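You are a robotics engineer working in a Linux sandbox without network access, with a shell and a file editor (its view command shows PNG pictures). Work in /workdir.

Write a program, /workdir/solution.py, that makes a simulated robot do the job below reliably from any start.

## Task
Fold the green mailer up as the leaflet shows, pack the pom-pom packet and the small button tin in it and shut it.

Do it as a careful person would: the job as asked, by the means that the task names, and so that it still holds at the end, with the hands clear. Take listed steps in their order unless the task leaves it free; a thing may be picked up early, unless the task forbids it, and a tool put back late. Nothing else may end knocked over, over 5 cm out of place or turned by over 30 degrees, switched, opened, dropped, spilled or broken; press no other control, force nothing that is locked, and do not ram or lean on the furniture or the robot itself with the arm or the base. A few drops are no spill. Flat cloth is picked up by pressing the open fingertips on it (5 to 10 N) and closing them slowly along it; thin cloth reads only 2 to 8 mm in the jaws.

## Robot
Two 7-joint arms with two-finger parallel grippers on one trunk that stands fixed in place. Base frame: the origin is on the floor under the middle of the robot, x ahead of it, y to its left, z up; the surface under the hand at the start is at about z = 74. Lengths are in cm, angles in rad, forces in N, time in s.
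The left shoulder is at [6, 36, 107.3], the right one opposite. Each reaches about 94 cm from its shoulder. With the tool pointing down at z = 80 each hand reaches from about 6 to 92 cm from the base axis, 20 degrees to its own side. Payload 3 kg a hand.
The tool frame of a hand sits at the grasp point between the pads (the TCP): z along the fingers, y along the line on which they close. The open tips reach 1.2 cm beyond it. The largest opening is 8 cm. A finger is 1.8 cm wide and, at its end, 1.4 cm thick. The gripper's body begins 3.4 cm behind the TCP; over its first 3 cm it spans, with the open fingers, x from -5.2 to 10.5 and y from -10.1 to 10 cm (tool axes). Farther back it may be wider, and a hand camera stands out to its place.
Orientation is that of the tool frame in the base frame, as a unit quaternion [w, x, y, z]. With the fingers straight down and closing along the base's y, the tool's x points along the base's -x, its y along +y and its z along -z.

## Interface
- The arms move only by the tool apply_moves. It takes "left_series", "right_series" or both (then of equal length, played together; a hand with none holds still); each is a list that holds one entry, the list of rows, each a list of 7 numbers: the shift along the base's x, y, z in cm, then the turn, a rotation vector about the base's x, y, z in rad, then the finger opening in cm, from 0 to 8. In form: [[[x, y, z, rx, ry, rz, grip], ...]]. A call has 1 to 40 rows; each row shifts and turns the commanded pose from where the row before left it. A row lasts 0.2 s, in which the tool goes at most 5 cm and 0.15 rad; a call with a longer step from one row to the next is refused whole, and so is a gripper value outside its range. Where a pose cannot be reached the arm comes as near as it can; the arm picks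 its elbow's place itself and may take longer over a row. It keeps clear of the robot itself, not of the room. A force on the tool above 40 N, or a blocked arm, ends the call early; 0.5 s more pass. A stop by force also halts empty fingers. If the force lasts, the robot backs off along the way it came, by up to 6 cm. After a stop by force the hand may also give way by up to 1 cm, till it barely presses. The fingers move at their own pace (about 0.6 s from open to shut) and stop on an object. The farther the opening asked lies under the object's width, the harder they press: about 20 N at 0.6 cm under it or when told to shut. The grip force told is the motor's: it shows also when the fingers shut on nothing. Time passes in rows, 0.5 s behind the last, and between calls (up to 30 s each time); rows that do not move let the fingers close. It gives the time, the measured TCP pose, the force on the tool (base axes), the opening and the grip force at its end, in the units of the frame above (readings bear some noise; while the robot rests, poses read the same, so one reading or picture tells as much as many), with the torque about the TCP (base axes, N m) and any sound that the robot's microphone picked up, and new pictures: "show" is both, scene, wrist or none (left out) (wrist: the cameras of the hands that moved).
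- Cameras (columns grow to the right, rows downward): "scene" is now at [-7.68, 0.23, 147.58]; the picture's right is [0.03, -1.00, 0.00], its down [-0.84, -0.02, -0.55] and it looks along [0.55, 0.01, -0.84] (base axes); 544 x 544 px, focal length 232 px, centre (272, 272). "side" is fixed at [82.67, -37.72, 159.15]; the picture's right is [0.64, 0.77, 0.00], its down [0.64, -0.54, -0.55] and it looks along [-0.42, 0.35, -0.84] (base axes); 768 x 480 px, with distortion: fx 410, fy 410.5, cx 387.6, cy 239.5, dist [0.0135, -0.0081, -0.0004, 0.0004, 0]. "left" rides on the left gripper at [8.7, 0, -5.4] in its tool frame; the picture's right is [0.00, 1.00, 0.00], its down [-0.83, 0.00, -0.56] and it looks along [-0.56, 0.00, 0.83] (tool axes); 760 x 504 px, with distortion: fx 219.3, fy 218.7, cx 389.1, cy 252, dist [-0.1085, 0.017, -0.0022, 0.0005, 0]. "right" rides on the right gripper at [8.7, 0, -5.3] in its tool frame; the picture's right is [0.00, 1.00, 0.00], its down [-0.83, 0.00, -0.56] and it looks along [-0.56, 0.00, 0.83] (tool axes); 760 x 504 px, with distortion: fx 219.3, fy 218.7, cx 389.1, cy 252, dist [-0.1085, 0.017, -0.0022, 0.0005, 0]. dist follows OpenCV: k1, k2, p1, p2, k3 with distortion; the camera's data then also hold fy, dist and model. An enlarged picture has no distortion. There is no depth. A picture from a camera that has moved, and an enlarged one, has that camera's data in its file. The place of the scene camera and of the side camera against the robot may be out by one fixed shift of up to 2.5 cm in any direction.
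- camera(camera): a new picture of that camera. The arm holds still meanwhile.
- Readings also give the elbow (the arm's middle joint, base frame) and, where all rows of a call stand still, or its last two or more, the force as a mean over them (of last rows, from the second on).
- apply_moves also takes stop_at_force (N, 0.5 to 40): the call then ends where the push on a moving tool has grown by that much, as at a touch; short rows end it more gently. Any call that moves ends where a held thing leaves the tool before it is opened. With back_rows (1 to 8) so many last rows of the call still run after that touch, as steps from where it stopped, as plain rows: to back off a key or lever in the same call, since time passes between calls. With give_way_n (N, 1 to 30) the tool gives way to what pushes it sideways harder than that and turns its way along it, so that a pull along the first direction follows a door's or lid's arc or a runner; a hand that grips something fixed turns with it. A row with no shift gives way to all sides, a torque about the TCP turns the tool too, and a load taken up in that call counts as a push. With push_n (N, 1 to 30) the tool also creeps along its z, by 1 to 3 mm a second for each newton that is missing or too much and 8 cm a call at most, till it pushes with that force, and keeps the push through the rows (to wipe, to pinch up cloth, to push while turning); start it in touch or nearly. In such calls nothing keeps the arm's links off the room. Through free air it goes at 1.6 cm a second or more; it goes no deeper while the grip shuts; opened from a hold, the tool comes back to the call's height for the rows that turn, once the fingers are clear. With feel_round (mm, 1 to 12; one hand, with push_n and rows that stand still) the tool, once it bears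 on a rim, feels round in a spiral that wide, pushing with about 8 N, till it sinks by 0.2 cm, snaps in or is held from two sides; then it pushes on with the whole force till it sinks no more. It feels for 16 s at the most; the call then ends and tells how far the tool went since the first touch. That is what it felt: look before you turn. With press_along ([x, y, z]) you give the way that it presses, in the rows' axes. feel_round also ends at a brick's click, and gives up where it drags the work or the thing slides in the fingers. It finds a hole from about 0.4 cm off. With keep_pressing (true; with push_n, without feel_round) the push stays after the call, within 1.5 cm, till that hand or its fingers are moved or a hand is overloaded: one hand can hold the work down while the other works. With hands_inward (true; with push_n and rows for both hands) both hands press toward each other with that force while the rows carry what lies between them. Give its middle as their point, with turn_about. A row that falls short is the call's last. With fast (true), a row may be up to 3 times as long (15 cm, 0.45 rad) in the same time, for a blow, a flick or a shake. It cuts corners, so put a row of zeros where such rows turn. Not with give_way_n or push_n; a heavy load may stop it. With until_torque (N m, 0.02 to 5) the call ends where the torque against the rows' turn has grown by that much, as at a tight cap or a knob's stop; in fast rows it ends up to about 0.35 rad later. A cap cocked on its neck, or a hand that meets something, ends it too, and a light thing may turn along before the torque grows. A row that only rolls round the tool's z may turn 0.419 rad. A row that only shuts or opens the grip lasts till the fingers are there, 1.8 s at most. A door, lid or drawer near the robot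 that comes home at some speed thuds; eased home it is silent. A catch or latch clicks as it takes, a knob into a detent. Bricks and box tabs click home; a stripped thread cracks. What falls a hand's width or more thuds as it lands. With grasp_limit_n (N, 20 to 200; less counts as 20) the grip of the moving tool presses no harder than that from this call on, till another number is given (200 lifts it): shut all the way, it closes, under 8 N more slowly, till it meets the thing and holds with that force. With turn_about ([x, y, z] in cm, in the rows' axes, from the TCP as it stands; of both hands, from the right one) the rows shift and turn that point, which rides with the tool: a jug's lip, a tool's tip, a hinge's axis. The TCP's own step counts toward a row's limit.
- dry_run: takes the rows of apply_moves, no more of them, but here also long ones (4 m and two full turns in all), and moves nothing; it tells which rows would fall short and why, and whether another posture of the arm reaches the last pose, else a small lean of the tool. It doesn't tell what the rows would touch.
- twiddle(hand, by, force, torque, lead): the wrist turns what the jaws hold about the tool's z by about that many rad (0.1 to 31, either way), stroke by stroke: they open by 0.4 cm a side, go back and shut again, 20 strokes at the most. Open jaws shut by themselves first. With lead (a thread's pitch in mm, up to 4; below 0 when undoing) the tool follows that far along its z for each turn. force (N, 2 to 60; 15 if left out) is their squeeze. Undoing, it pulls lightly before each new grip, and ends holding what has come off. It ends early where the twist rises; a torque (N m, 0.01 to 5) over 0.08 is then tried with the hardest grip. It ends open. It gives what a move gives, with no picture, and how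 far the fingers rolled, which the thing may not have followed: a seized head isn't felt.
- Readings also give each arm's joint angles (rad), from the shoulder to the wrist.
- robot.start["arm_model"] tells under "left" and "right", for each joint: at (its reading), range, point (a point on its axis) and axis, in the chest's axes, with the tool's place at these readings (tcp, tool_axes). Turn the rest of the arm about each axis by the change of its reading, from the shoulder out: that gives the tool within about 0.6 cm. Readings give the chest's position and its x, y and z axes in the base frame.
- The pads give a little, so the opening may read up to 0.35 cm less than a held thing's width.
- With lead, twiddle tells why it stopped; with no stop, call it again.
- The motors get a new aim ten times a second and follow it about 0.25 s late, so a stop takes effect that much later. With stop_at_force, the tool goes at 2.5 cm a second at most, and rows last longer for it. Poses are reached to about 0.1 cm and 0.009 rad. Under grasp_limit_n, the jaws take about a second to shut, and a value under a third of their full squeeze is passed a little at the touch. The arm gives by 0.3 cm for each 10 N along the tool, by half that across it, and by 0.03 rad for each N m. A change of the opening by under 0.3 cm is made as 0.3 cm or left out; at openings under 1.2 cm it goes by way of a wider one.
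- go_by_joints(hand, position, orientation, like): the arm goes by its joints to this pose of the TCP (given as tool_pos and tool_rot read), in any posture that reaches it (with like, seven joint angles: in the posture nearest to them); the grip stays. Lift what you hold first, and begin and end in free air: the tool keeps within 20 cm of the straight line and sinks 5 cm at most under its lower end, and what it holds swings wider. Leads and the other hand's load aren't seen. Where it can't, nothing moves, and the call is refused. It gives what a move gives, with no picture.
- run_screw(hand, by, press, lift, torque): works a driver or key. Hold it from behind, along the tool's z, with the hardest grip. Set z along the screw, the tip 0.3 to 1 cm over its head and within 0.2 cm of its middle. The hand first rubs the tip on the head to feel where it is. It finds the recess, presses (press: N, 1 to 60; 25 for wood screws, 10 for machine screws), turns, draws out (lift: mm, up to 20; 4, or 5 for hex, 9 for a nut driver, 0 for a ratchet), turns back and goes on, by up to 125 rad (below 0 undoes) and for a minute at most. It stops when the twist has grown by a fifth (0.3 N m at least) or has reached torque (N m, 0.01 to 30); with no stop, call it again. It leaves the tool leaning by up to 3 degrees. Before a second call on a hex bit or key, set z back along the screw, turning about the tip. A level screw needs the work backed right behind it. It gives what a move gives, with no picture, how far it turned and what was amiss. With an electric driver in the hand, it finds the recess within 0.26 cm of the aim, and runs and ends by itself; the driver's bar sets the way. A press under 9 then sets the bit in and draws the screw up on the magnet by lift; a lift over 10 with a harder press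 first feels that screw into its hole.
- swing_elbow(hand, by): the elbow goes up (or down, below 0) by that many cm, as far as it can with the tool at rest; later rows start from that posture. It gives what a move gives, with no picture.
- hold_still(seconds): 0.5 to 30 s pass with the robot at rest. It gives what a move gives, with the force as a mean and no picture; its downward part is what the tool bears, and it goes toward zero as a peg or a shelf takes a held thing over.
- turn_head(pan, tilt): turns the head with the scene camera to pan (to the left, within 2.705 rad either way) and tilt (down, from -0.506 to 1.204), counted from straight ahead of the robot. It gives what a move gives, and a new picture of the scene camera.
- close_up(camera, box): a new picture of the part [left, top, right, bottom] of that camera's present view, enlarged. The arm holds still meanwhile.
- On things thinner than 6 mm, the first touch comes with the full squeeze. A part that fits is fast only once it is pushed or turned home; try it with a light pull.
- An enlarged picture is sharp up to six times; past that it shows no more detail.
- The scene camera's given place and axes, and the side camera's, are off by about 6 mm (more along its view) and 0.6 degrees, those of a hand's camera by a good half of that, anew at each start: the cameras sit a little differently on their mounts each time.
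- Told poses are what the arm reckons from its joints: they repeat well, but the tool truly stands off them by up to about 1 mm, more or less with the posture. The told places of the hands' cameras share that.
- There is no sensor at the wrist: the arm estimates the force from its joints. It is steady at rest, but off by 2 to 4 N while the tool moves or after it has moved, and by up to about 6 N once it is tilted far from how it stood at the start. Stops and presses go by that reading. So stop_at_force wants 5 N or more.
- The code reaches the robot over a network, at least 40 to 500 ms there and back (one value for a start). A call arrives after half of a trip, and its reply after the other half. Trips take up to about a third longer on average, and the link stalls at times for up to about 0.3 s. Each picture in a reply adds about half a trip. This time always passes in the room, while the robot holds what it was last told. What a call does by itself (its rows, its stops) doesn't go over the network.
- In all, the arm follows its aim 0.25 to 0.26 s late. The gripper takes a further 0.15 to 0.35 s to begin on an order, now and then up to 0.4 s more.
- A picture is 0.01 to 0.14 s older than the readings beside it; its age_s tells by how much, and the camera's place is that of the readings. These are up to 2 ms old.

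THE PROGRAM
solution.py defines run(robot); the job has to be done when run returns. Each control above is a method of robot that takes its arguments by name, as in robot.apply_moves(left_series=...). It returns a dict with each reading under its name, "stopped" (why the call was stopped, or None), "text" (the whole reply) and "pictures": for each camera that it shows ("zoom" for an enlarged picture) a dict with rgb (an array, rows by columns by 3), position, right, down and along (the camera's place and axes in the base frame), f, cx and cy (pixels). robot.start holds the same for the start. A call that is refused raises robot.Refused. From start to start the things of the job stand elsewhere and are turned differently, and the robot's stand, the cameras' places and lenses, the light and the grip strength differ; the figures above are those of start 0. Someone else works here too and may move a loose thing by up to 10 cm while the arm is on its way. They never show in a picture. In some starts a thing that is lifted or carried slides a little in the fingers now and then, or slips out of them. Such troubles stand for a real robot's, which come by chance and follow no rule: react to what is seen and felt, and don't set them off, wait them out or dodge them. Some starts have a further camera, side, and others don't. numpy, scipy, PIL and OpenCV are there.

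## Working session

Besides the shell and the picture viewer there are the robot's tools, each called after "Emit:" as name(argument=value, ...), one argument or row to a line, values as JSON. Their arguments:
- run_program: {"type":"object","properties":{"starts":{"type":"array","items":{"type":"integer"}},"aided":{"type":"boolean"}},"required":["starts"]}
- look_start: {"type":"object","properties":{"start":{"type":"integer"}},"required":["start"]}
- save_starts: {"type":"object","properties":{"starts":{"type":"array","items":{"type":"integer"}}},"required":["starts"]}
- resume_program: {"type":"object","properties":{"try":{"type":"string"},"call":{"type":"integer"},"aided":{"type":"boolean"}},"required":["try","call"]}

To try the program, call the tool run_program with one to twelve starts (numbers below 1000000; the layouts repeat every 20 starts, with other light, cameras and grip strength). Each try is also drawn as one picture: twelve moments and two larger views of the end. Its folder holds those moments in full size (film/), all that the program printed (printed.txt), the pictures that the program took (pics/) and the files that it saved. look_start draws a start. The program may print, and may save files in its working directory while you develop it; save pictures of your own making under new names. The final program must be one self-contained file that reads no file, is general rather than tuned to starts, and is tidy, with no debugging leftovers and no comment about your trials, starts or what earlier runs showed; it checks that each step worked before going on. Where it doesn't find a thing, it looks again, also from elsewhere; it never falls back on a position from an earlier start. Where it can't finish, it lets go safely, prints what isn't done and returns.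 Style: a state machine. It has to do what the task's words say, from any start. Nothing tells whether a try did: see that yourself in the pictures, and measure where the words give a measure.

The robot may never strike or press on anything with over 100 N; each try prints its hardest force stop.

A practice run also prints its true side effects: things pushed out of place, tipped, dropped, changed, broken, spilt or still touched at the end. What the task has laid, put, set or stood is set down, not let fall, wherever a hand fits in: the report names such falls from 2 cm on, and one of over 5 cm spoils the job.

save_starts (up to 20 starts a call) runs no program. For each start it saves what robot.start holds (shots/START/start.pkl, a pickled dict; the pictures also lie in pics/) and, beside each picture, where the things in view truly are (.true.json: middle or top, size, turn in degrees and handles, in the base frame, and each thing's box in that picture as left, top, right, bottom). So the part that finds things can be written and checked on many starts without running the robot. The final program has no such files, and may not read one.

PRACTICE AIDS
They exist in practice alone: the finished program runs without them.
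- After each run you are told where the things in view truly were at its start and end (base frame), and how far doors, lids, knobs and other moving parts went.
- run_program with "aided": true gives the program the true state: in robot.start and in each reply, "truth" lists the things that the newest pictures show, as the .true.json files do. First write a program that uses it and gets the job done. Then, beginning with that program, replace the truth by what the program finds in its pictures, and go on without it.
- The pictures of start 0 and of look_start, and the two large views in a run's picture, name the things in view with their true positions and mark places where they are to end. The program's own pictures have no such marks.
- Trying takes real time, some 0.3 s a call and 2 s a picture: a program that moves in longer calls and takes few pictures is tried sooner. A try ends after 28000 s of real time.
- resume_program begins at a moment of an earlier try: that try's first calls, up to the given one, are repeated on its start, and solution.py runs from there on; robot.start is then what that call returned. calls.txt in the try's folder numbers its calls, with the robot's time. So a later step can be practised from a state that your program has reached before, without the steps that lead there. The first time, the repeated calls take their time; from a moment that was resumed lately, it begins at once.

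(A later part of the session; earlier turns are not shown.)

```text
truly, parts that move: green mailer tuck flap turns from 90 (shut) to 0 (open) degrees: -0 at the start, -0.8 to 113.4 on the way, 88.1 at the end; green mailer lid turns from 90 (shut) to 0 (open) degrees: -0 at the start, -39.8 to 91.5 on the way, 91.5 at the end; green mailer left lid wing turns from 90 (shut) to 0 (open) degrees: 0 at the start, -1.6 to 154.1 on the way, 89.8 at the end; green mailer right lid wing turns from 90 (shut) to 0 (open) degrees: 0 at the start, 0 to 159.3 on the way, 92.8 at the end; green mailer back wall turns from 90 (shut) to 0 (open) degrees: -0 at the start, -0 to 152.9 on the way, 90.9 at the end; green mailer front wall turns from 90 (shut) to 0 (open) degrees: 0 at the start, 0 to 150.7 on the way, 89.3 at the end; green mailer left back ear turns from 90 (shut) to 0 (open) degrees: 0 at the start, -46.2 to 157 on the way, 89.5 at the end; green mailer left front ear turns from 90 (shut) to 0 (open) degrees: -0 at the start, -43.6 to 141.6 on the way, 89.5 at the end
The mailer is folded, packed and shut.

start 192: the program ran to its end; ended at 1084 s after 579 calls; force stops 1, the hardest at 40 N; side effects: none; picture: runs/114_start192/film.png
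truly, at the start (base frame, cm): green mailer middle [35.2, 4.0, 74.1], turned -106.0 degrees; pom-pom packet middle [42.8, 40.3, 74.9], turned -169.0 degrees; green mailer inside top [35.6, 3.9, 74.3], turned -106.0 degrees; small button tin middle [31.2, -28.9, 74.9], turned -120.0 degrees; green mailer right lid wing middle [49.2, -10.8, 74.1], turned to 0.0 degrees (shut 90.0, open 0.0); green mailer tuck flap middle [60.0, -2.9, 74.1], turned to -0.0 degrees (shut 90.0, open 0.0); green mailer right back ear middle [40.5, -9.4, 74.1], turned to 0.0 degrees (shut 90.0, open 0.0); green mailer lid middle [52.0, -0.7, 74.1], turned to -0.0 degrees (shut 90.0, open 0.0); green mailer back wall middle [43.7, 1.6, 74.1], turned to -0.0 degrees (shut 90.0, open 0.0); green mailer right wall top middle [30.9, -11.4, 74.1], turned to 0.0 degrees (shut 90.0, open 0.0); green mailer right outer wall middle [31.8, -8.0, 74.1], turned to -0.0 degrees (shut 90.0, open 0.0); green mailer right inner wall middle [30.0, -14.7, 74.1], turned to 0.0 degrees (shut 90.0, open 0.0); green mailer left lid wing middle [54.9, 9.4, 74.1], turned to 0.0 degrees (shut 90.0, open 0.0); end board middle [45.5, 55.3, 79.1], turned -90.0 degrees; green mailer left inner wall middle [40.5, 22.7, 74.1], turned to 0.0 degrees (shut 90.0, open 0.0); green mailer left wall top middle [39.5, 19.4, 74.1], turned to 0.0 degrees (shut 90.0, open 0.0)
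truly, at the end (base frame, cm): green mailer middle [52.2, 0.0, 74.1], turned -89.0 degrees; pom-pom packet middle [52.4, 2.8, 75.2], turned -179.0 degrees; green mailer inside top [52.6, 0.1, 74.3], turned -89.0 degrees; small button tin middle [52.6, -2.9, 75.2], turned -110.0 degrees; green mailer left wall top middle [52.0, 9.1, 80.4], turned to 91.3 degrees (shut 90.0, open 0.0); green mailer right wall top middle [52.4, -9.0, 80.5], turned to 87.9 degrees (shut 90.0, open 0.0); green mailer left outer wall middle [52.0, 9.4, 77.3], turned to 89.6 degrees (shut 90.0, open 0.0); green mailer left front ear middle [48.9, 9.0, 77.2], turned to 89.5 degrees (shut 90.0, open 0.0); green mailer right front ear middle [49.3, -9.0, 77.2], turned to 89.5 degrees (shut 90.0, open 0.0); green mailer right outer wall middle [52.4, -9.3, 77.3], turned to 89.6 degrees (shut 90.0, open 0.0); green mailer left lid wing middle [52.2, 8.1, 77.9], turned to 92.8 degrees (shut 90.0, open 0.0); green mailer left inner wall middle [52.0, 8.7, 77.3], turned to 88.0 degrees (shut 90.0, open 0.0); green mailer right lid wing middle [52.5, -8.1, 77.9], turned to 92.1 degrees (shut 90.0, open 0.0); green mailer right inner wall middle [52.4, -8.6, 77.4], turned to 91.4 degrees (shut 90.0, open 0.0); green mailer left back ear middle [55.1, 9.1, 77.1], turned to 89.5 degrees (shut 90.0, open 0.0); green mailer right back ear middle [55.5, -8.9, 77.1], turned to 89.5 degrees (shut 90.0, open 0.0)
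truly, parts that move: green mailer right lid wing turns from 90 (shut) to 0 (open) degrees: 0 at the start, 0 to 158.3 on the way, 92.1 at the end; green mailer tuck flap turns from 90 (shut) to 0 (open) degrees: -0 at the start, -0 to 115.4 on the way, 88.1 at the end; green mailer right back ear turns from 90 (shut) to 0 (open) degrees: 0 at the start, -47.8 to 157.8 on the way, 89.5 at the end; green mailer lid turns from 90 (shut) to 0 (open) degrees: -0 at the start, -40.2 to 91.5 on the way, 91.5 at the end; green mailer back wall turns from 90 (shut) to 0 (open) degrees: -0 at the start, -0 to 153.4 on the way, 90.9 at the end; green mailer right wall top turns from 90 (shut) to 0 (open) degrees: 0 at the start, -0.2 to 98.9 on the way, 87.9 at the end; green mailer right outer wall turns from 90 (shut) to 0 (open) degrees: -0 at the start, -0.1 to 90.4 on the way, 89.6 at the end; green mailer right inner wall turns from 90 (shut) to 0 (open) degrees: 0 at the start, 0 to 110.3 on the way, 91.4 at the end
Trying to loosen the back wall: stopped in row 10 (right hand): the force on the tool passed its limit at 40 N (the readings are from after the stop); the commanded pose is now the measured one
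Trying to pack the button tin: stopped in row 3 (right hand): the held thing left the tool; the commanded pose is now the measured one
The mailer is folded, packed and shut.
```

```bash
cd /workdir
ls runs/114_start192/film; python3 - <<'E'
import cv2,glob,numpy as np
I=[]
for d in sorted(glob.glob('/workdir/runs/114_*')):
    f=sorted(glob.glob(d+'/pics/*_right.png'))[-1]; a=cv2.imread(f)[130:420,200:560]; a=cv2.resize(a,(470,378)); cv2.putText(a,d[-3:],(5,25),0,0.9,(0,0,255),2); I.append(a)
cv2.imwrite('/tmp/s.png',np.vstack([np.hstack(I[i:i+4]) for i in range(0,12,4)]))
E
sed -n '95,165p' runs/114_start192/calls.txt | tr '\n' ';'
```

```text
00_0s.png
01_32s.png
02_67s.png
03_118s.png
04_172s.png
05_244s.png
06_363s.png
07_504s.png
08_661s.png
09_816s.png
10_954s.png
11_1084s.png
95 158.3 s apply_moves;96 159.6 s apply_moves;97 160.8 s apply_moves;98 163.6 s apply_moves;99 164.6 s apply_moves;100 165.8 s apply_moves;101 167.8 s apply_moves;102 170.2 s go_by_joints;103 171.1 s apply_moves;104 171.2 s close_up;105 172.4 s close_up;106 176.3 s go_by_joints;107 177.4 s apply_moves;108 180.0 s apply_moves;109 180.1 s close_up;110 183.1 s apply_moves;111 184.4 s apply_moves;112 185.6 s apply_moves;113 188.2 s apply_moves;114 188.2 s close_up;115 190.6 s apply_moves;116 192.6 s apply_moves;117 194.9 s go_by_joints;118 198.2 s go_by_joints;119 199.3 s apply_moves;120 201.5 s apply_moves;121 201.6 s close_up;122 204.7 s apply_moves;123 206.0 s apply_moves;124 207.2 s apply_moves;125 208.8 s go_by_joints;126 210.6 s apply_moves;127 212.8 s apply_moves;128 212.8 s close_up;129 214.3 s apply_moves;130 215.0 s apply_moves;131 216.1 s hold_still;132 217.9 s apply_moves;133 218.7 s apply_moves;134 219.4 s apply_moves;135 220.2 s apply_moves;136 226.2 s apply_moves;137 231.7 s hold_still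;138 234.7 s apply_moves;139 236.1 s apply_moves;140 237.5 s apply_moves;141 239.5 s go_by_joints;142 244.2 s apply_moves;143 244.3 s close_up;144 248.6 s go_by_joints;145 250.1 s apply_moves;146 251.8 s apply_moves;147 251.9 s close_up;148 253.3 s apply_moves;149 254.1 s apply_moves;150 255.1 s hold_still;151 256.9 s apply_moves;152 257.7 s apply_moves;153 258.9 s apply_moves;154 260.8 s apply_moves;155 263.6 s go_by_joints;156 263.7 s close_up;157 265.6 s go_by_joints;158 267.0 s apply_moves;159 270.3 s apply_moves;160 278.9 s apply_moves;161 282.5 s apply_moves;162 285.1 s apply_moves;163 291.7 s hold_still;164 300.2 s apply_moves;165 301.6 s apply_moves;
```

View /tmp/s.png

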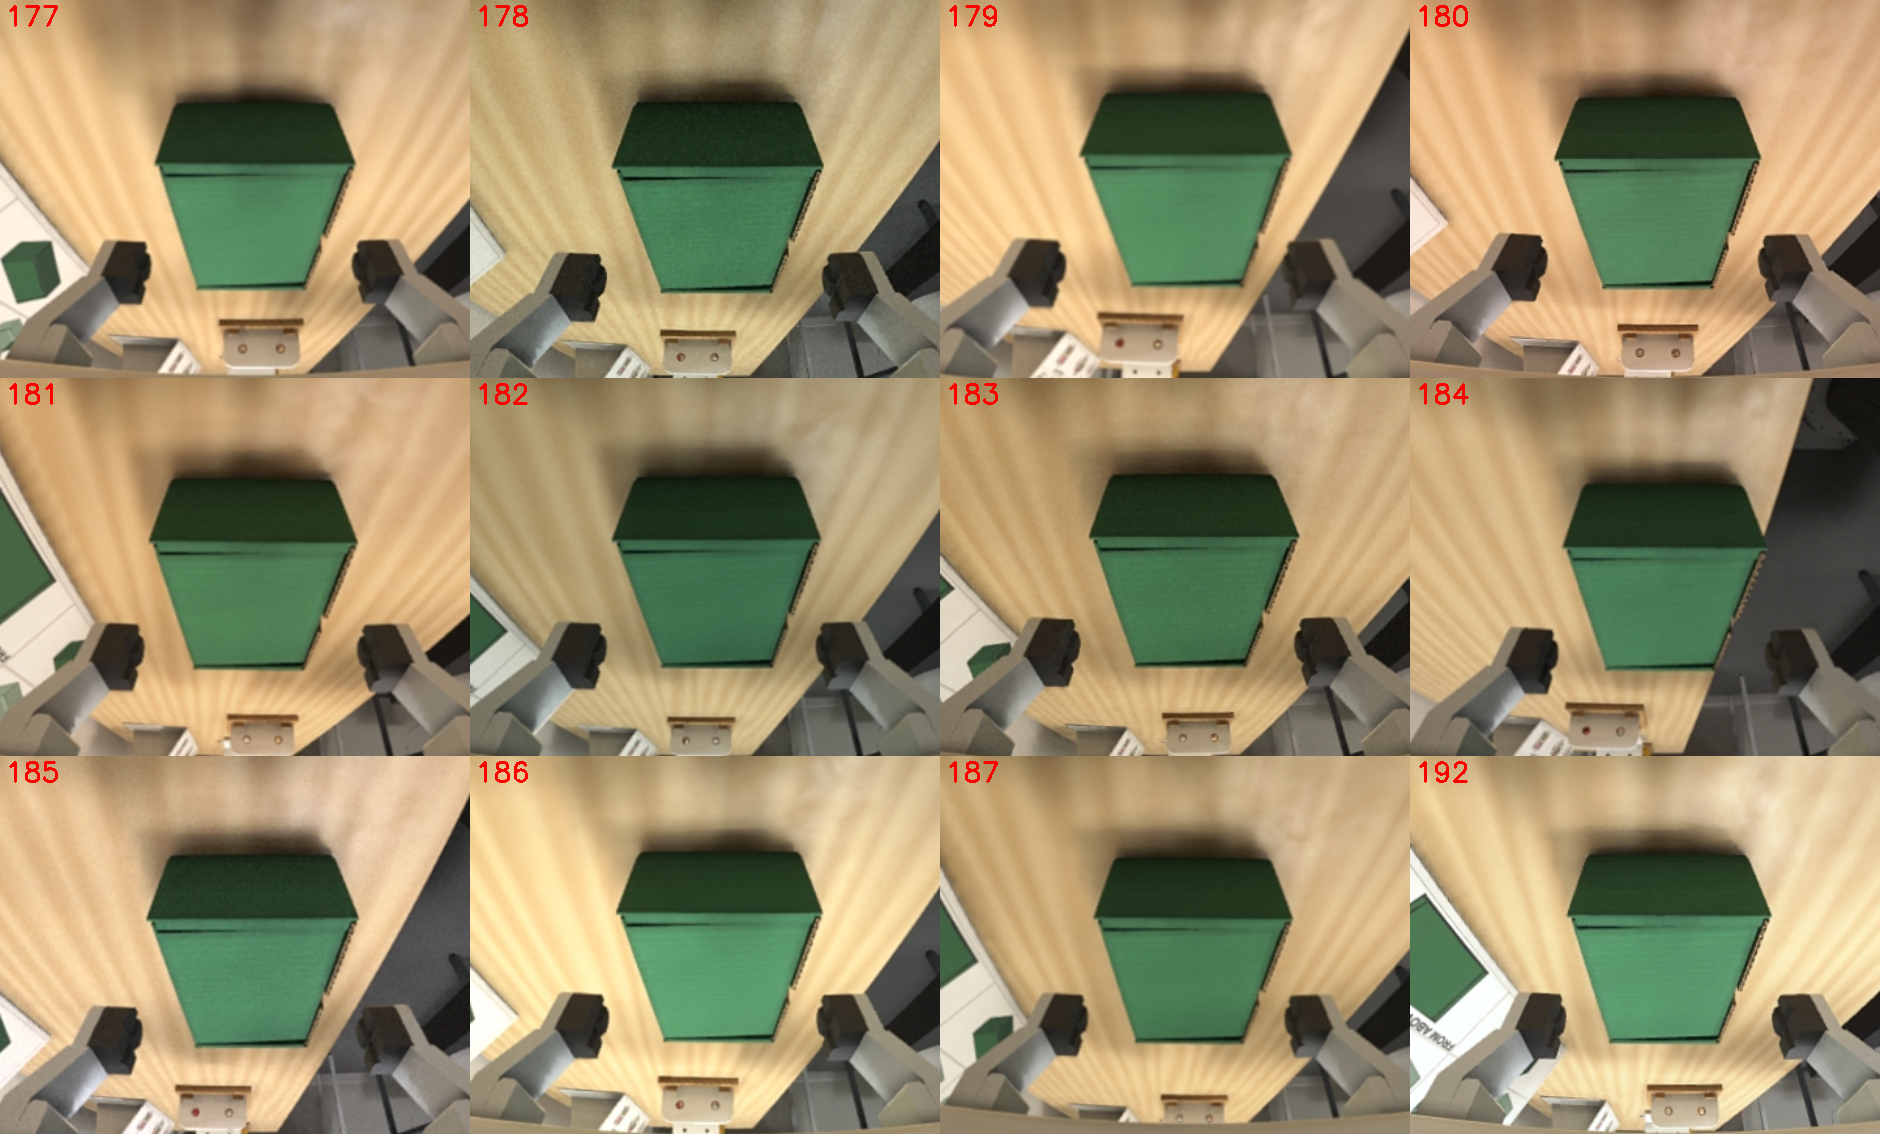

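```bash
cd /workdir; cmp solution.py /tmp/final_e.py && echo same; wc solution.py; awk 'length>120' solution.py | wc -l; grep -n "open(\|imwrite\|truth\|pickle\|np.load\|np.save" solution.py; ls; ls -d tries/* 2>/dev/null | tail -15
```

```text
same
 1602  9484 79099 solution.py
0
577:    def open(self, side, grip, **options):
1093:            self.arms.open(side, grip)
1144:            self.arms.open(side, 3)
1157:            self.arms.open(side, min(now.grip + 1.5, 8))
1338:        self.arms.open(side, 0, grasp_limit_n=20)
1516:        self.arms.open(-side, 1.3)
__pycache__
dev
pics
runs
shots
solution.py
src
start0
```

```bash
cd /workdir; cat dev/logs.sh; cat dev/build.sh; wc -l src/*
```

```text
#!/bin/bash
n=${1:-$(ls /workdir/runs | tail -1 | cut -c1-3)}; for d in /workdir/runs/${n}_*; do echo "== $(basename $d)"; sed -E 's/out of reach, approached as far as the arm can/OOR/; s/ \(the readings are from after the stop\)//; s/; the commanded pose.*//; s/np.float64//g; s/([0-9]\.[0-9][0-9])[0-9]+/\1/g' $d/log.txt | cut -c1-220; done
#!/bin/bash
# dev/build.sh [final | RUN:STATE] ['python settings']
cd /workdir; cat src/[1-9]*.py > solution.py
if [ "$1" != final ]; then
  cat dev/harness.py >> solution.py
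  if [ -n "$1" ] && [ "$1" != - ]; then f=$(ls runs/${1%:*}*/state_${1#*:}_*.txt | sort -V | head -1); echo "STATE='$(cat $f)'" >> solution.py; echo $f; fi
  echo "$2" >> solution.py
fi
python3 -m py_compile solution.py
  182 src/1_geometry.py
  305 src/2_vision.py
  159 src/3_arms.py
  261 src/4_strokes.py
  110 src/5_pushing.py
  165 src/6_cell.py
  420 src/7_job.py
 1602 total
```

```bash
cd /workdir; ls runs | tail -13; d=$(ls -d runs/114_*192*); ls $d; cat $d/printed.txt | cut -c1-250; sed -n 85,112p $d/calls.txt | cut -c1-260
```

```text
113_start172
114_start177
114_start178
114_start179
114_start180
114_start181
114_start182
114_start183
114_start184
114_start185
114_start186
114_start187
114_start192
calls.txt
film
film.png
pics
printed.txt
solution.py
Trying to loosen the back wall: stopped in row 10 (right hand): the force on the tool passed its limit at 40 N (the readings are from after the stop); the commanded pose is now the measured one
Trying to pack the button tin: stopped in row 3 (right hand): the held thing left the tool; the commanded pose is now the measured one
The mailer is folded, packed and shut.
85 139.8 s apply_moves
86 141.2 s apply_moves
87 142.3 s apply_moves
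88 144.6 s go_by_joints
89 147.2 s go_by_joints
90 147.2 s close_up
91 150.8 s go_by_joints
92 152.1 s apply_moves
93 155.1 s apply_moves
94 155.2 s close_up
95 158.3 s apply_moves
96 159.6 s apply_moves
97 160.8 s apply_moves
98 163.6 s apply_moves
99 164.6 s apply_moves
100 165.8 s apply_moves
101 167.8 s apply_moves
102 170.2 s go_by_joints
103 171.1 s apply_moves
104 171.2 s close_up
105 172.4 s close_up
106 176.3 s go_by_joints
107 177.4 s apply_moves
108 180.0 s apply_moves
109 180.1 s close_up
110 183.1 s apply_moves
111 184.4 s apply_moves
112 185.6 s apply_moves
```

```bash
cd /workdir; sed -n 1,650p solution.py
```

```text
"""Fold the green mailer, pack the pom-pom packet and the button tin in it, and shut it.

Lengths are in cm and angles in degrees. The mailer's own frame has its origin under the middle
of the base, x toward the lid and y to the left. Strokes are written in that frame for the left
hand (side +1) and are mirrored for the right one (side -1).
"""
from collections import Counter, namedtuple
from contextlib import suppress
from dataclasses import dataclass, field, replace
from functools import partial

import cv2
import numpy as np
from scipy.optimize import least_squares, minimize
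from scipy.spatial.transform import Rotation

LEFT, RIGHT = 1, -1
HAND = {LEFT: "left", RIGHT: "right"}


class Trouble(Exception):
    """A step did not go as it should."""


class Dropped(Trouble):
    """What a hand held has left it."""


# ---------------------------------------------------------------- geometry

def vec(*values):
    return np.array(values, float)


def cos_sin(angle):
    return np.cos(np.radians(angle)), np.sin(np.radians(angle))


def wrap(angle):
    return (angle + 180) % 360 - 180


def turn(axis, angle):
    return Rotation.from_rotvec(vec(*axis) * np.radians(angle)).as_matrix()


def rotvec(matrix):
    return Rotation.from_matrix(matrix).as_rotvec()


def lean(toward, by, camera):
    """A hand whose top leans toward one azimuth, with its camera standing toward another."""
    c, s = cos_sin(toward)
    return turn((-s, c, 0), by) @ turn((0, 0, 1), camera) @ np.diag([1.0, -1.0, -1.0])


class Pose(namedtuple("Pose", "p R grip")):
    """The TCP's place, the tool's axes and the opening (None keeps it)."""

    def shifted(self, x=0.0, y=0.0, z=0.0):
        return self._replace(p=self.p + vec(x, y, z))

    def opened(self, grip):
        return self._replace(grip=grip)


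def tip_at(point, R, grip=None, tip=(0, 0, 1.2)):
    """The pose that puts a point of the fingers, given in tool axes, at a place."""
    return Pose(vec(*point) - R @ vec(*tip), R, grip)


@dataclass(frozen=True)
class Frame:
    """A place and a heading on the table."""
    x: float
    y: float
    z: float
    yaw: float

    @property
    def R(self):
        return turn((0, 0, 1), self.yaw)

    def world(self, points):
        return np.asarray(points, float) @ self.R.T + vec(self.x, self.y, self.z)

    def local(self, points):
        return (np.asarray(points, float) - vec(self.x, self.y, self.z)) @ self.R

    def pose(self, side, pose):
        """A left-hand pose in this frame, as the hand on that side takes it."""
        mirror = np.diag([1.0, side, 1.0])
        return Pose(self.world(mirror @ pose.p), self.R @ mirror @ pose.R @ mirror, pose.grip)

    def off(self, other):
        """How far the two frames are apart, at a hand's width from their origins."""
        return np.hypot(self.x - other.x, self.y - other.y) + 0.2 * abs(wrap(self.yaw - other.yaw))


# ---------------------------------------------------------------- the mailer's card

CARD = 0.3
WALL_X, WALL_TOP, SIDE_Y = 5.65, 6.6, 9.32
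CENTRE = vec(5, 0, 0)  # of the flat blank's weight
LID_HINGE, LID_LENGTH = vec(5.8, 0, 6.45), 10.97
Panel = namedtuple("Panel", "parent hinge outward corners")


def cut_panels():
    """The blank: each panel with its parent, its hinge and its outline as it lies flat.

    Base and back wall have no parent: each stands off the table about the crease between them.
    """
    def both(half):
        return half + [(x, -y) for x, y in reversed(half)]

    notch = [(-11.87 + 1.1 * c, 1.1 * s) for c, s in map(cos_sin, (15, 45, 70, 90))]
    corner = [(26.2 + 2.42 * s, 5.38 + 2.42 * c) for c, s in map(cos_sin, (0, 22, 45, 68, 90))]
    ear = [(11.7, 8.99), (11.55, 11.85), (10.1, 14.25), (6.45, 14.25), (6.0, 13.9), (5.95, 8.99)]
    wing = [(22.4, 8.2), (20.5, 13.65), (17.0, 13.65), (16.1, 13.1), (14.4, 11.9), (13.4, 10.9),
            (12.8, 10.0), (12.35, 8.9), (12.3, 8.2)]
    panels = {
        "base": (None, (5.65, 0), (-1, 0), both([(-5.65, 9.32), (5.65, 9.32)])),
        "front": ("base", (-5.65, 0), (-1, 0), both(notch + [(-11.87, 9.05), (-5.65, 9.05)])),
        "back": (None, (5.65, 0), (1, 0), both([(5.65, 9.05), (11.95, 9.05)])),
        "lid": ("back", (11.95, 0), (1, 0), both([(11.95, 8.3), (22.92, 8.3)])),
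        "flap": ("lid", (22.92, 0), (1, 0), both([(22.92, 7.8)] + corner)),
    }
    for s, name in HAND.items():
        for part, parent, y, corners in (
                ("front ear", "front", 8.99, [(-x, y) for x, y in ear]),
                ("back ear", "back", 8.99, ear),
                ("wing", "lid", 8.2, wing),
                ("outer", "base", 9.32, [(-5.85, 9.32), (-5.85, 15.63), (5.85, 15.63), (5.85, 9.32)]),
                ("top", name + " outer", 15.63, [(-5.4, 15.63), (-5.4, 16.31), (5.4, 16.31), (5.4, 15.63)]),
                ("inner", name + " top", 16.31, [(-5.4, 16.31), (-5.1, 22.5), (5.1, 22.5), (5.4, 16.31)])):
            panels[f"{name} {part}"] = (parent, (0, s * y), (0, s), [(a, s * b) for a, b in corners])
    return {name: Panel(parent, vec(*hinge, 0), vec(*outward, 0), np.array([(x, y, 0.0) for x, y in corners]))
            for name, (parent, hinge, outward, corners) in panels.items()}


def along_rim(corners, step=0.5):
    """Points round an outline, each with the outward normal of its edge."""
    ahead = np.roll(corners, -1, 0)
    sense = np.sign(np.cross(corners, ahead)[:, 2].sum())
    points, normals = [], []
    for a, b in zip(corners, ahead):
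        length = np.linalg.norm(b - a)
        count = int(length / step) + 1
        points += [a + (b - a) * (i + 0.5) / count for i in range(count)]
        normals += [np.cross(b - a, vec(0, 0, sense)) / length] * count
    return np.array(points), np.array(normals)


PANELS = cut_panels()
RIMS = {name: along_rim(panel.corners) for name, panel in PANELS.items()}


@dataclass(frozen=True)
class Mailer(Frame):
    """Where the mailer is and how far each of its creases is folded."""
    folds: dict = field(default_factory=dict)

    def folded(self, folds):
        return replace(self, folds={**self.folds, **folds})

    def placements(self):
        """For each panel, the turn and shift that take it from the flat blank to where it is."""
        placed, lying = {}, (self.R, vec(self.x, self.y, self.z + CARD / 2))
        for name, (parent, hinge, outward, _) in PANELS.items():
            R, t = placed[name] = placed.get(parent, lying)
            if self.folds.get(name):
                fold = turn((outward[1], -outward[0], 0), self.folds[name])
                placed[name] = R @ fold, t + R @ (hinge - fold @ hinge)
        return placed

    def faces(self, eye):
        """The same, for the face of each panel that is seen from a point."""
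        return {name: (R, t + R[:, 2] * np.sign(R[:, 2] @ (eye - t)) * CARD / 2)
                for name, (R, t) in self.placements().items()}


# ---------------------------------------------------------------- pictures

HEAD_MOUNT, HAND_MOUNT = vec(2, 2, 2, 0.7, 0.7, 0.7), vec(0.35, 0.35, 1, 0.35, 0.35, 0.35)  # how far off they may sit
CARD_TINT = vec(0.66, 1, 0.725)  # the card's red, green and blue in white light


class View:
    """A picture with its camera, put right by a shift (cm) and a turn (degrees) in its own axes."""

    def __init__(self, picture, mount=None):
        self.picture, self.mount = picture, mount
        self.rgb = np.asarray(picture["rgb"])
        self.eye = vec(*picture["position"])
        self.axes = np.array([picture["right"], picture["down"], picture["along"]], float)
        if mount is not None:
            self.eye = self.eye + mount[:3] @ self.axes
            self.axes = Rotation.from_rotvec(np.radians(mount[3:])).as_matrix().T @ self.axes
        self.focal = vec(picture["f"], picture.get("fy", picture["f"]))
        self.centre = vec(picture["cx"], picture["cy"]) - 0.5

    def project(self, points):
        local = (np.asarray(points, float) - self.eye) @ self.axes.T
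        x, y = np.moveaxis(local[..., :2] / np.maximum(local[..., 2:], 1e-3), -1, 0)
        if self.picture.get("dist") is not None:
            k1, k2, p1, p2, k3 = self.picture["dist"]
            r2 = np.minimum(x * x + y * y, 8)
            k = 1 + r2 * (k1 + r2 * (k2 + r2 * k3))
            x, y = x * k + 2 * p1 * x * y + p2 * (r2 + 2 * x * x), y * k + p1 * (r2 + 2 * y * y) + 2 * p2 * x * y
        return np.stack([x, y], -1) * self.focal + self.centre

    def pixel_size(self, point):
        return np.linalg.norm(point - self.eye) / self.focal[0]

    def smooth(self):
        return cv2.GaussianBlur(self.rgb.astype(np.float32), (0, 0), 0.7)


def sample(image, pixels):
    pixels = np.clip(pixels, -9999, 9999).astype(np.float32)
    return cv2.remap(image, pixels[..., 0], pixels[..., 1], cv2.INTER_LINEAR)


def colour_gains(rgb):
    """The gains that undo a camera's colour cast, if its picture shows enough of the card; else None."""
    smooth = cv2.blur(np.float32(rgb), (5, 5))
    r, g, b = np.moveaxis(smooth, -1, 0)
    card = (g * g > 1.6 * r * b) & (g > r) & (g > b) & (g > 30)
    return CARD_TINT / np.median(smooth[card] / g[card, None], 0) if card.mean() > 0.012 else None


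def is_green(rgb):
    r, g, b = np.moveaxis(rgb, -1, 0)
    return (g > 1.2 * r + 3) & (g > 1.08 * b + 2)


def is_wood(rgb):
    r, g, b = np.moveaxis(rgb, -1, 0)
    return (r > 1.3 * b + 8) & (r > g)


def is_red(rgb):
    r, g, b = np.moveaxis(rgb, -1, 0)
    return (r > 1.45 * g + 8) & (g - b < 0.28 * (r - g))


def is_blue(rgb):
    r, g, b = np.moveaxis(rgb, -1, 0)
    return (b > 1.2 * r + 8) & (b > 1.1 * g + 2)


def disc(radius):
    size = 2 * max(1, int(round(radius))) + 1
    return cv2.getStructuringElement(cv2.MORPH_ELLIPSE, (size, size))


def fill(shape, polygons):
    mask = np.zeros(shape, np.uint8)
    for polygon in polygons:
        cv2.fillPoly(mask, [np.int32(np.round(np.clip(polygon, -9999, 9999) * 16))], 1, shift=4)
    return mask


class Chart:
    """A grid over the table; its rows run along x and its columns along y."""

    def __init__(self, step, x=(12, 110), y=(-70, 70)):
        self.step, self.origin = step, vec(x[0], y[0])
        self.x, self.y = np.meshgrid(np.arange(*x, step), np.arange(*y, step), indexing="ij")

    def of(self, view, z, image=None):
        """What a view shows on the level z, as from straight above."""
        points = np.stack([self.x, self.y, np.full_like(self.x, z)], -1)
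        return sample(view.smooth() if image is None else image, view.project(points))

    def cells(self, points):
        return ((np.asarray(points)[..., :2] - self.origin) / self.step)[..., ::-1]

    def place(self, cell):
        return vec(*cell)[::-1] * self.step + self.origin


# ---------------------------------------------------------------- finding the mailer

def silhouette(view, mailer):
    return fill(view.rgb.shape[:2], [view.project(PANELS[name].corners @ R.T + t)
                                     for name, (R, t) in mailer.faces(view.eye).items()])


def match_coarsely(view, mailer, yaws):
    """The mailer moved to where its silhouette, cast on the table, covers the green best."""
    chart = Chart(0.6, (-15, 150), (-90, 90))
    score = chart.of(view, mailer.z + CARD, np.where(is_green(view.smooth()), 1, -1).astype(np.float32))
    best = (-np.inf, mailer)
    for yaw in yaws:
        guess = replace(mailer, yaw=yaw)
        shadows = []
        for name, (R, t) in guess.placements().items():
            rays = PANELS[name].corners @ R.T + t - view.eye
            shadows.append(chart.cells(view.eye + rays * (mailer.z + CARD - view.eye[2]) / rays[:, 2:]))
        low, high = np.floor(np.vstack(shadows).min(0)), np.vstack(shadows).max(0)
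        stencil = fill(np.int32(high - low + 2)[::-1], [s - low for s in shadows]).astype(np.float32)
        _, value, _, cell = cv2.minMaxLoc(cv2.matchTemplate(score, stencil, cv2.TM_CCORR))
        if value > best[0]:
            dy, dx = (vec(*cell) - low) * chart.step
            best = value, replace(guess, x=guess.x + dx, y=guess.y + dy)
    return best[1]


def scan_creases(view, mailer, creases):
    """Set each crease to the angle at which the model covers the green and meets its cut edges best."""
    smooth, size = view.smooth(), view.pixel_size(mailer.world(CENTRE))
    green = is_green(smooth).astype(np.uint8)
    worth = np.where(green, 1, np.where(is_wood(smooth), -1, -0.3)) * size ** 2
    flutes = cv2.GaussianBlur(np.float32(cv2.morphologyEx(green, cv2.MORPH_CLOSE, disc(0.35 / size)) > green),
                              (0, 0), 0.2 / size)

    def score(guess):
        points, normals = (np.vstack(part) for part in zip(*(
            (RIMS[name][0] @ R.T + t, RIMS[name][1] @ R.T) for name, (R, t) in guess.placements().items())))
        facing = ((view.eye - points) * normals).sum(1) > 0
        return (worth * silhouette(view, guess)).sum() + 2 * sample(flutes, view.project(points[None]))[0] @ facing

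    for name in creases:
        expected = mailer.folds.get(name, 0)
        options = (mailer.folded({name: angle}) for angle in range(-42, 100, 3))
        mailer = max(options, key=lambda guess: score(guess) - 0.02 * abs(guess.folds[name] - expected))
    return mailer


def rim_pixels(view, mailer, chosen):
    faces = mailer.faces(view.eye)
    return view.project(np.vstack([RIMS[name][0][which] @ faces[name][0].T + faces[name][1]
                                   for name, which in chosen.items()]))


def find_edges(view, mailer, reach):
    """Pair the points of the model's silhouette with the nearest end of the green.

    Gives the points chosen on each panel, the pixels found, the directions searched and the
    share of the silhouette that was found, of as much as nothing hides.
    """
    covered, smooth = silhouette(view, mailer).astype(np.float32), view.smooth()
    steps = np.arange(-reach - 2.5, reach + 2.6, 0.5)
    green, greenness = is_green(smooth).astype(np.float32), smooth[..., 1] - smooth[..., 0]
    size = vec(*covered.shape[::-1])
    chosen, found, ways, total = {}, [], [], 0
    for name, (R, t) in mailer.faces(view.eye).items():
        points, normals = RIMS[name]
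        pixels = view.project(points @ R.T + t)
        along = view.project((points + 0.2 * np.cross(normals, (0, 0, 1))) @ R.T + t) - pixels
        outward = view.project((points + 0.2 * normals) @ R.T + t) - pixels
        way = along[:, ::-1] * (1, -1) / (np.linalg.norm(along, axis=1, keepdims=True) + 1e-9)
        way *= np.where((way * outward).sum(1, keepdims=True) < 0, -1, 1)
        beyond = pixels[:, None] + way[:, None] * vec(1.6, 3, 5)[:, None]
        outer = (sample(covered, beyond).max(1) < 0.5) & ((pixels > 8) & (pixels < size - 8)).all(1)
        line = pixels[:, None] + way[:, None] * steps[:, None]
        inside = sample(green, line) > 0.5
        ends = inside[:, :-9] & inside[:, 2:-7] & inside[:, 4:-5] & ~inside[:, 5:-4] & ~inside[:, 7:-2]
        nearest = np.where(ends, abs(steps[4:-5]), np.inf).argmin(1)
        good = outer & ends.any(1)
        window = nearest[:, None] + np.arange(9)
        drop = np.take_along_axis(np.maximum(-np.diff(sample(greenness, line)), 0), window, 1) + 1e-6
        offset = (drop * (steps[window] + 0.25)).sum(1) / drop.sum(1)
        open_to_view = inside[:, -1] | is_wood(sample(smooth, line[:, :1])[:, 0])
        chosen[name], total = good, total + (good | outer & open_to_view).sum()
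        found.append((pixels + way * offset[:, None])[good])
        ways.append(way[good])
    found = np.vstack(found)
    return chosen, found, np.vstack(ways), len(found) / max(total, 1)


def fit_edges(pictures, mailer, creases=(), mount=None, loose_mount=None, move=True):
    """Fit the mailer's place, some of its creases and, if it is loose, the camera's mount.

    Gives the mailer, the mount and the share of the silhouette that lies on an edge.
    """
    mount = np.zeros(6) if mount is None else mount
    spread = np.r_[np.full(3, 20 if move else 1e-3), np.full(len(creases), 4.0),
                   np.full(6, 1e-3) if loose_mount is None else loose_mount]
    free = spread > 0.01
    belief = np.r_[np.full(3, 0.5), np.full(len(creases), 1.0), np.full(6, 3.0)][free]

    def unpack(values):
        change = np.zeros(len(spread))
        change[free] = values * spread[free]
        folds = {name: mailer.folds.get(name, 0) + d for name, d in zip(creases, change[3:])}
        moved = replace(mailer, x=mailer.x + change[0], y=mailer.y + change[1], yaw=wrap(mailer.yaw + change[2]))
        return moved.folded(folds), mount + change[-6:]

    def misses(values, pairs, usual):
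        guess, shift = unpack(values)
        gaps = np.concatenate([((rim_pixels(View(picture, shift), guess, chosen) - found) * ways).sum(1)
                               for picture, (chosen, found, ways, _) in zip(pictures, pairs)])
        return np.r_[np.sign(gaps) * usual * np.sqrt(np.log1p((gaps / usual) ** 2)), belief * values]

    values = np.zeros(free.sum())
    for reach in (1.6, 0.9, 0.5, 0.35):
        guess, shift = unpack(values)
        views = [View(picture, shift) for picture in pictures]
        pairs = [find_edges(view, guess, max(2, reach / view.pixel_size(guess.world((0, 0, 0))))) for view in views]
        if min(len(pair[1]) for pair in pairs) < 30:
            return guess, shift, 0.0
        values = least_squares(misses, values, args=(pairs, 0.4 + reach), x_scale="jac", max_nfev=12).x
    return (*unpack(values), min(pair[3] for pair in pairs))


def fit_mailer(view, mailer, creases):
    """The mailer's place and the angles of some creases, and how well they fit."""
    for _ in range(2 if creases else 1):
        mailer, _, share = fit_edges([view.picture], scan_creases(view, mailer, creases), creases, view.mount)
    return mailer, share


# ---------------------------------------------------------------- the table and the things to pack

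Item = namedtuple("Item", "name side colour outline band width spot")
PACKET = Item("pom-pom packet", LEFT, is_red, vec((4.25, 2.4), (-4.25, 2.4), (-4.25, -2.4), (4.25, -2.4)),
              band=(0.5, 2.1), width=4.8, spot=(-0.3, 2.9))
TIN = Item("button tin", RIGHT, is_blue, 2.7 * vec(*map(cos_sin, range(0, 360, 15))),
           band=(1.8, 2.3), width=5.3, spot=(-1.2, -3.2))


def woodiness(chart, view, mailer):
    """How like the table round the mailer each cell is, from 0 to about 1; NaN on the mailer."""
    top = chart.of(view, mailer.z)
    card = cv2.dilate(chart.of(view, mailer.z, silhouette(view, mailer)), disc(1 / chart.step))
    ring = cv2.dilate(card, disc(4 / chart.step)) > card
    light = top.sum(-1)
    usual_light = np.percentile(light[ring], 70)
    warmth = (top[..., 0] - top[..., 2]) / np.maximum(light, usual_light / 1.5)
    return np.where(card, np.nan, warmth / np.percentile(warmth[ring], 65))


def find_table_edge(view, mailer):
    """The x of the table's near edge, from a view that looks toward the robot; or None."""
    x, y, _ = mailer.world(CENTRE)
    chart = Chart(0.1, (14, x + 2), (y - 32, y + 32))
    profile = np.nanmedian(woodiness(chart, view, mailer), 1)
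    off = np.flatnonzero(profile < 0.55)
    return float(chart.x[off[-1], 0]) if len(off) and off[-1] < len(profile) - 30 else None


def find_far_limit(view, mailer, edge):
    """The x up to which the middle of the table is free."""
    chart = Chart(0.5, (edge + 2, edge + 60), (-26, 26))
    taken = (woodiness(chart, view, mailer) < 0.55).astype(np.uint8)
    taken = cv2.morphologyEx(taken, cv2.MORPH_OPEN, np.ones((3, 25), np.uint8))
    return float(chart.x[(taken > 0) & (chart.x > edge + 25)].min(initial=edge + 60))


def item_silhouette(view, item, place):
    corners = [place.world(np.c_[item.outline, np.full(len(item.outline), z)]) for z in item.band]
    return cv2.convexHull(view.project(np.vstack(corners)).astype(np.float32))[:, 0]


def find_item(view, item, level, edge, near=None):
    """Where the item lies flat on a level: the patch of its colour that fits its shape, or None."""
    chart = Chart(0.25, (edge - 2, edge + 48), (-58, 58))
    coloured = item.colour(view.smooth()).astype(np.uint8)
    count, patches, stats, centres = cv2.connectedComponentsWithStats(
        cv2.morphologyEx(chart.of(view, level + item.band[1], coloured), cv2.MORPH_CLOSE, disc(5)))
    area = cv2.contourArea(np.float32(item.outline)) / chart.step ** 2
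    fits = []
    for patch in range(1, count):
        if not 0.3 < stats[patch, cv2.CC_STAT_AREA] / area < 2.5:
            continue
        guess = Frame(*chart.place(centres[patch]), level, 0.0)
        if near is None or np.hypot(guess.x - near.x, guess.y - near.y) < 3:
            cells = np.argwhere(patches == patch) * chart.step + chart.origin
            pixels = view.project(np.c_[cells, np.full(len(cells), level + item.band[1])])
            fits.append(fit_item(view, item, guess, cv2.convexHull(pixels.astype(np.float32))[:, 0]))
    overlap, place = max(fits, key=lambda fit: fit[0], default=(0, None))
    return place if overlap > 0.6 else None


def fit_item(view, item, guess, hull):
    def mismatch(values):
        model = item_silhouette(view, item, Frame(values[0], values[1], guess.z, 20 * values[2]))
        common = cv2.intersectConvexConvex(model, hull)[0]
        return -common / (cv2.contourArea(model) + cv2.contourArea(hull) - common)

    start = min((vec(guess.x, guess.y, yaw / 20) for yaw in range(-90, 90, 10)), key=mismatch)
    best = minimize(mismatch, start, method="Nelder-Mead",
                    options={"initial_simplex": start + np.r_[np.zeros((1, 3)), np.eye(3) / 2], "xatol": 0.01})
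    return -best.fun, Frame(best.x[0], best.x[1], guess.z, (20 * best.x[2] + 90) % 180 - 90)

# ---------------------------------------------------------------- the arms

class Arms:
    """Moves the hands through poses and keeps the latest readings."""

    def __init__(self, robot):
        self.robot, self.reading = robot, robot.start
        self.model = robot.start["arm_model"]
        self.aim = {side: self.pose(side) for side in HAND}
        self.clicks = 0

    def call(self, control, **arguments):
        try:
            self.reading = getattr(self.robot, control)(**arguments)
        except self.robot.Refused as refusal:
            raise Trouble(f"the robot refused a move: {refusal}") from None
        heard = [line for line in self.reading["text"].splitlines() if line.startswith("heard")]
        self.clicks += sum(line.count("click") for line in heard)

    def read(self, side, name):
        return np.asarray(self.reading[f"{HAND[side]}_{name}"], float)

    def pose(self, side):
        R = Rotation.from_quat(np.roll(self.read(side, "tool_rot"), -1)).as_matrix()
        return Pose(self.read(side, "tool_pos"), R, float(np.clip(self.read(side, "opening"), 0, 8)))

    def force(self, side):
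        return self.read(side, "contact_force")

    def take_stock(self, side):
        self.aim[side] = self.pose(side).opened(self.aim[side].grip)

    def wait(self, seconds):
        self.call("hold_still", seconds=seconds)

    def rows_through(self, paths, speed, spin):
        """Cut the paths into rows; gives for each hand the rows and the poses that they reach."""
        rows, poses = {side: [] for side in paths}, {side: [self.aim[side]] for side in paths}
        for goals in zip(*paths.values()):
            legs = {side: (poses[side][-1], goal) for side, goal in zip(paths, goals)}
            steps = {side: np.r_[b.p - a.p, rotvec(b.R @ a.R.T)] for side, (a, b) in legs.items()}
            count = max(max(np.linalg.norm(d[:3]) / speed, np.linalg.norm(d[3:]) / spin) for d in steps.values())
            count = max(1, int(np.ceil(count - 1e-6)))
            for side, (a, b) in legs.items():
                grip, step = float(a.grip if b.grip is None else b.grip), steps[side] / count
                rows[side] += [[*map(float, step), grip]] * count
                poses[side] += [Pose(a.p + step[:3] * i, Rotation.from_rotvec(step[3:] * i).as_matrix() @ a.R, grip)
                                for i in range(1, count + 1)]
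        return rows, poses

    def move_both(self, paths, speed=3.0, spin=0.14, **options):
        """Play paths of equal length, at most so many cm and rad a row. True if a touch ended them."""
        rows, poses = self.rows_through(paths, speed, spin)
        for first in range(0, len(next(iter(rows.values()))), 40):
            series = {f"{HAND[side]}_series": [rows[side][first:first + 40]] for side in paths}
            self.call("apply_moves", **series, **options)
            for side in paths:
                self.aim[side] = poses[side][:first + 41][-1]
            stop = self.reading["stopped"]
            if stop:
                for side in HAND if "limit" in stop else paths:
                    self.take_stock(side)
                if "left the tool" in stop:
                    raise Dropped(stop)
                if "stop_at_force" in options:
                    return True
                raise Trouble(stop)
            for side in paths:
                if f"{HAND[side]} hand out of reach" in self.reading["text"]:
                    wanted = self.aim[side]
                    self.take_stock(side)
                    if np.linalg.norm(self.aim[side].p - wanted.p) > 1.5:
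                        raise Trouble(f"the {HAND[side]} hand can't reach")
        if any(abs(self.read(side, "opening") - self.aim[side].grip) > 0.3 and self.read(side, "grip_force") < 10
               for side in paths):
            self.wait(0.7)
        return False

    def move(self, side, *path, **options):
        return self.move_both({side: path}, **options)

    def work_to(self, side, pose, **options):
        """Move on to a pose, though card that slides between the fingers is told as a loss."""
        for _ in range(8):
            with suppress(Dropped):
                return self.move(side, pose, **options)
        return self.move(side, pose, **options)

    def open(self, side, grip, **options):
        self.work_to(side, self.aim[side].opened(grip), **options)

    def forward(self, side, joints):
        """The tool's place and axes in the chest's frame, and their derivatives by the joints."""
        model = self.model[HAND[side]]
        R, t, points, axes = np.eye(3), np.zeros(3), [], []
        for point, axis, change in zip(np.array(model["point"]), np.array(model["axis"]), joints - model["at"]):
            points.append(R @ point + t)
            axes.append(R @ axis)
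            link = Rotation.from_rotvec(axis * change).as_matrix()
            R, t = R @ link, t + R @ (point - link @ point)
        p = R @ model["tcp"] + t
        return p, R @ np.transpose(model["tool_axes"]), np.r_[np.cross(axes, p - points).T, np.transpose(axes) * 30]

    def posture(self, side, pose, like):
        """Joint angles near the given ones that reach a pose; the shoulder stays if it can."""
        chest = np.array(self.reading["chest axes"])
        p, R = chest @ (pose.p - self.reading["chest position"]), chest @ pose.R
        low, high = np.transpose(self.model[HAND[side]]["range"])
        joints = np.radians(vec(*like))
        for step in range(120):
            at, axes, slopes = self.forward(side, joints)
            miss = np.r_[p - at, rotvec(R @ axes.T) * 30]
            if np.linalg.norm(miss) < 0.02:
                break
            slopes[:, 0] *= step >= 60
            change = slopes.T @ np.linalg.solve(slopes @ slopes.T + np.eye(6), miss * min(1, 6 / np.linalg.norm(miss)))
            joints = np.clip(joints + change, low + 0.05, high - 0.05)
        return joints

    def swing(self, side, pose, like):
        """Go to a pose in free air by the joints, into a posture like the given one."""
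        joints = self.posture(side, pose, like)
        for _ in range(3):
            self.call("go_by_joints", hand=HAND[side], position=pose.p.tolist(), like=joints.tolist(),
                      orientation=np.roll(Rotation.from_matrix(pose.R).as_quat(), 1).tolist())
            self.take_stock(side)
            if np.linalg.norm(self.aim[side].p - pose.p) < 0.5:
                return
        raise Trouble(f"the {HAND[side]} arm can't take its posture")

    def press(self, side, pose, newtons):
        """Come down on a pose that just touches, and bear on it with a steady force."""
        def sag(force):
            return pose.R @ (vec(0.02, 0.02, 0.032) * (force @ pose.R))

        self.move(side, pose.shifted(z=0.8), speed=1.5)
        self.wait(0.5)
        idle, wanted = self.force(side), vec(0, 0, newtons)
        self.move(side, pose, pose.shifted(*-0.75 * sag(wanted)), speed=0.2)
        for _ in range(4):
            missing = wanted - (self.force(side) - idle)
            if abs(missing).max() < 2:
                break
            self.move(side, self.aim[side].shifted(*-0.8 * sag(missing)), speed=0.15)
        if self.force(side)[2] - idle[2] < newtons / 2:
            raise Trouble(f"the {HAND[side]} hand found nothing to bear on")

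    def hover(self, side, gap):
        """Feel for the surface just under the hand, then hold the fingertips that far above it."""
        if not self.move(side, self.aim[side].shifted(z=-2), speed=0.05, stop_at_force=6):
            raise Trouble("no table under the hand")
        wanted = self.pose(side).p[2] + gap
        self.move(side, self.aim[side].shifted(z=gap + 0.3), speed=0.3)
        for _ in range(4):
            miss = wanted - self.pose(side).p[2]
            if abs(miss) < 0.03:
                break
            self.move(side, self.aim[side].shifted(z=0.85 * miss), speed=0.1)

# ---------------------------------------------------------------- holds and strokes

DOWN = lean(0, 0, 180)
```

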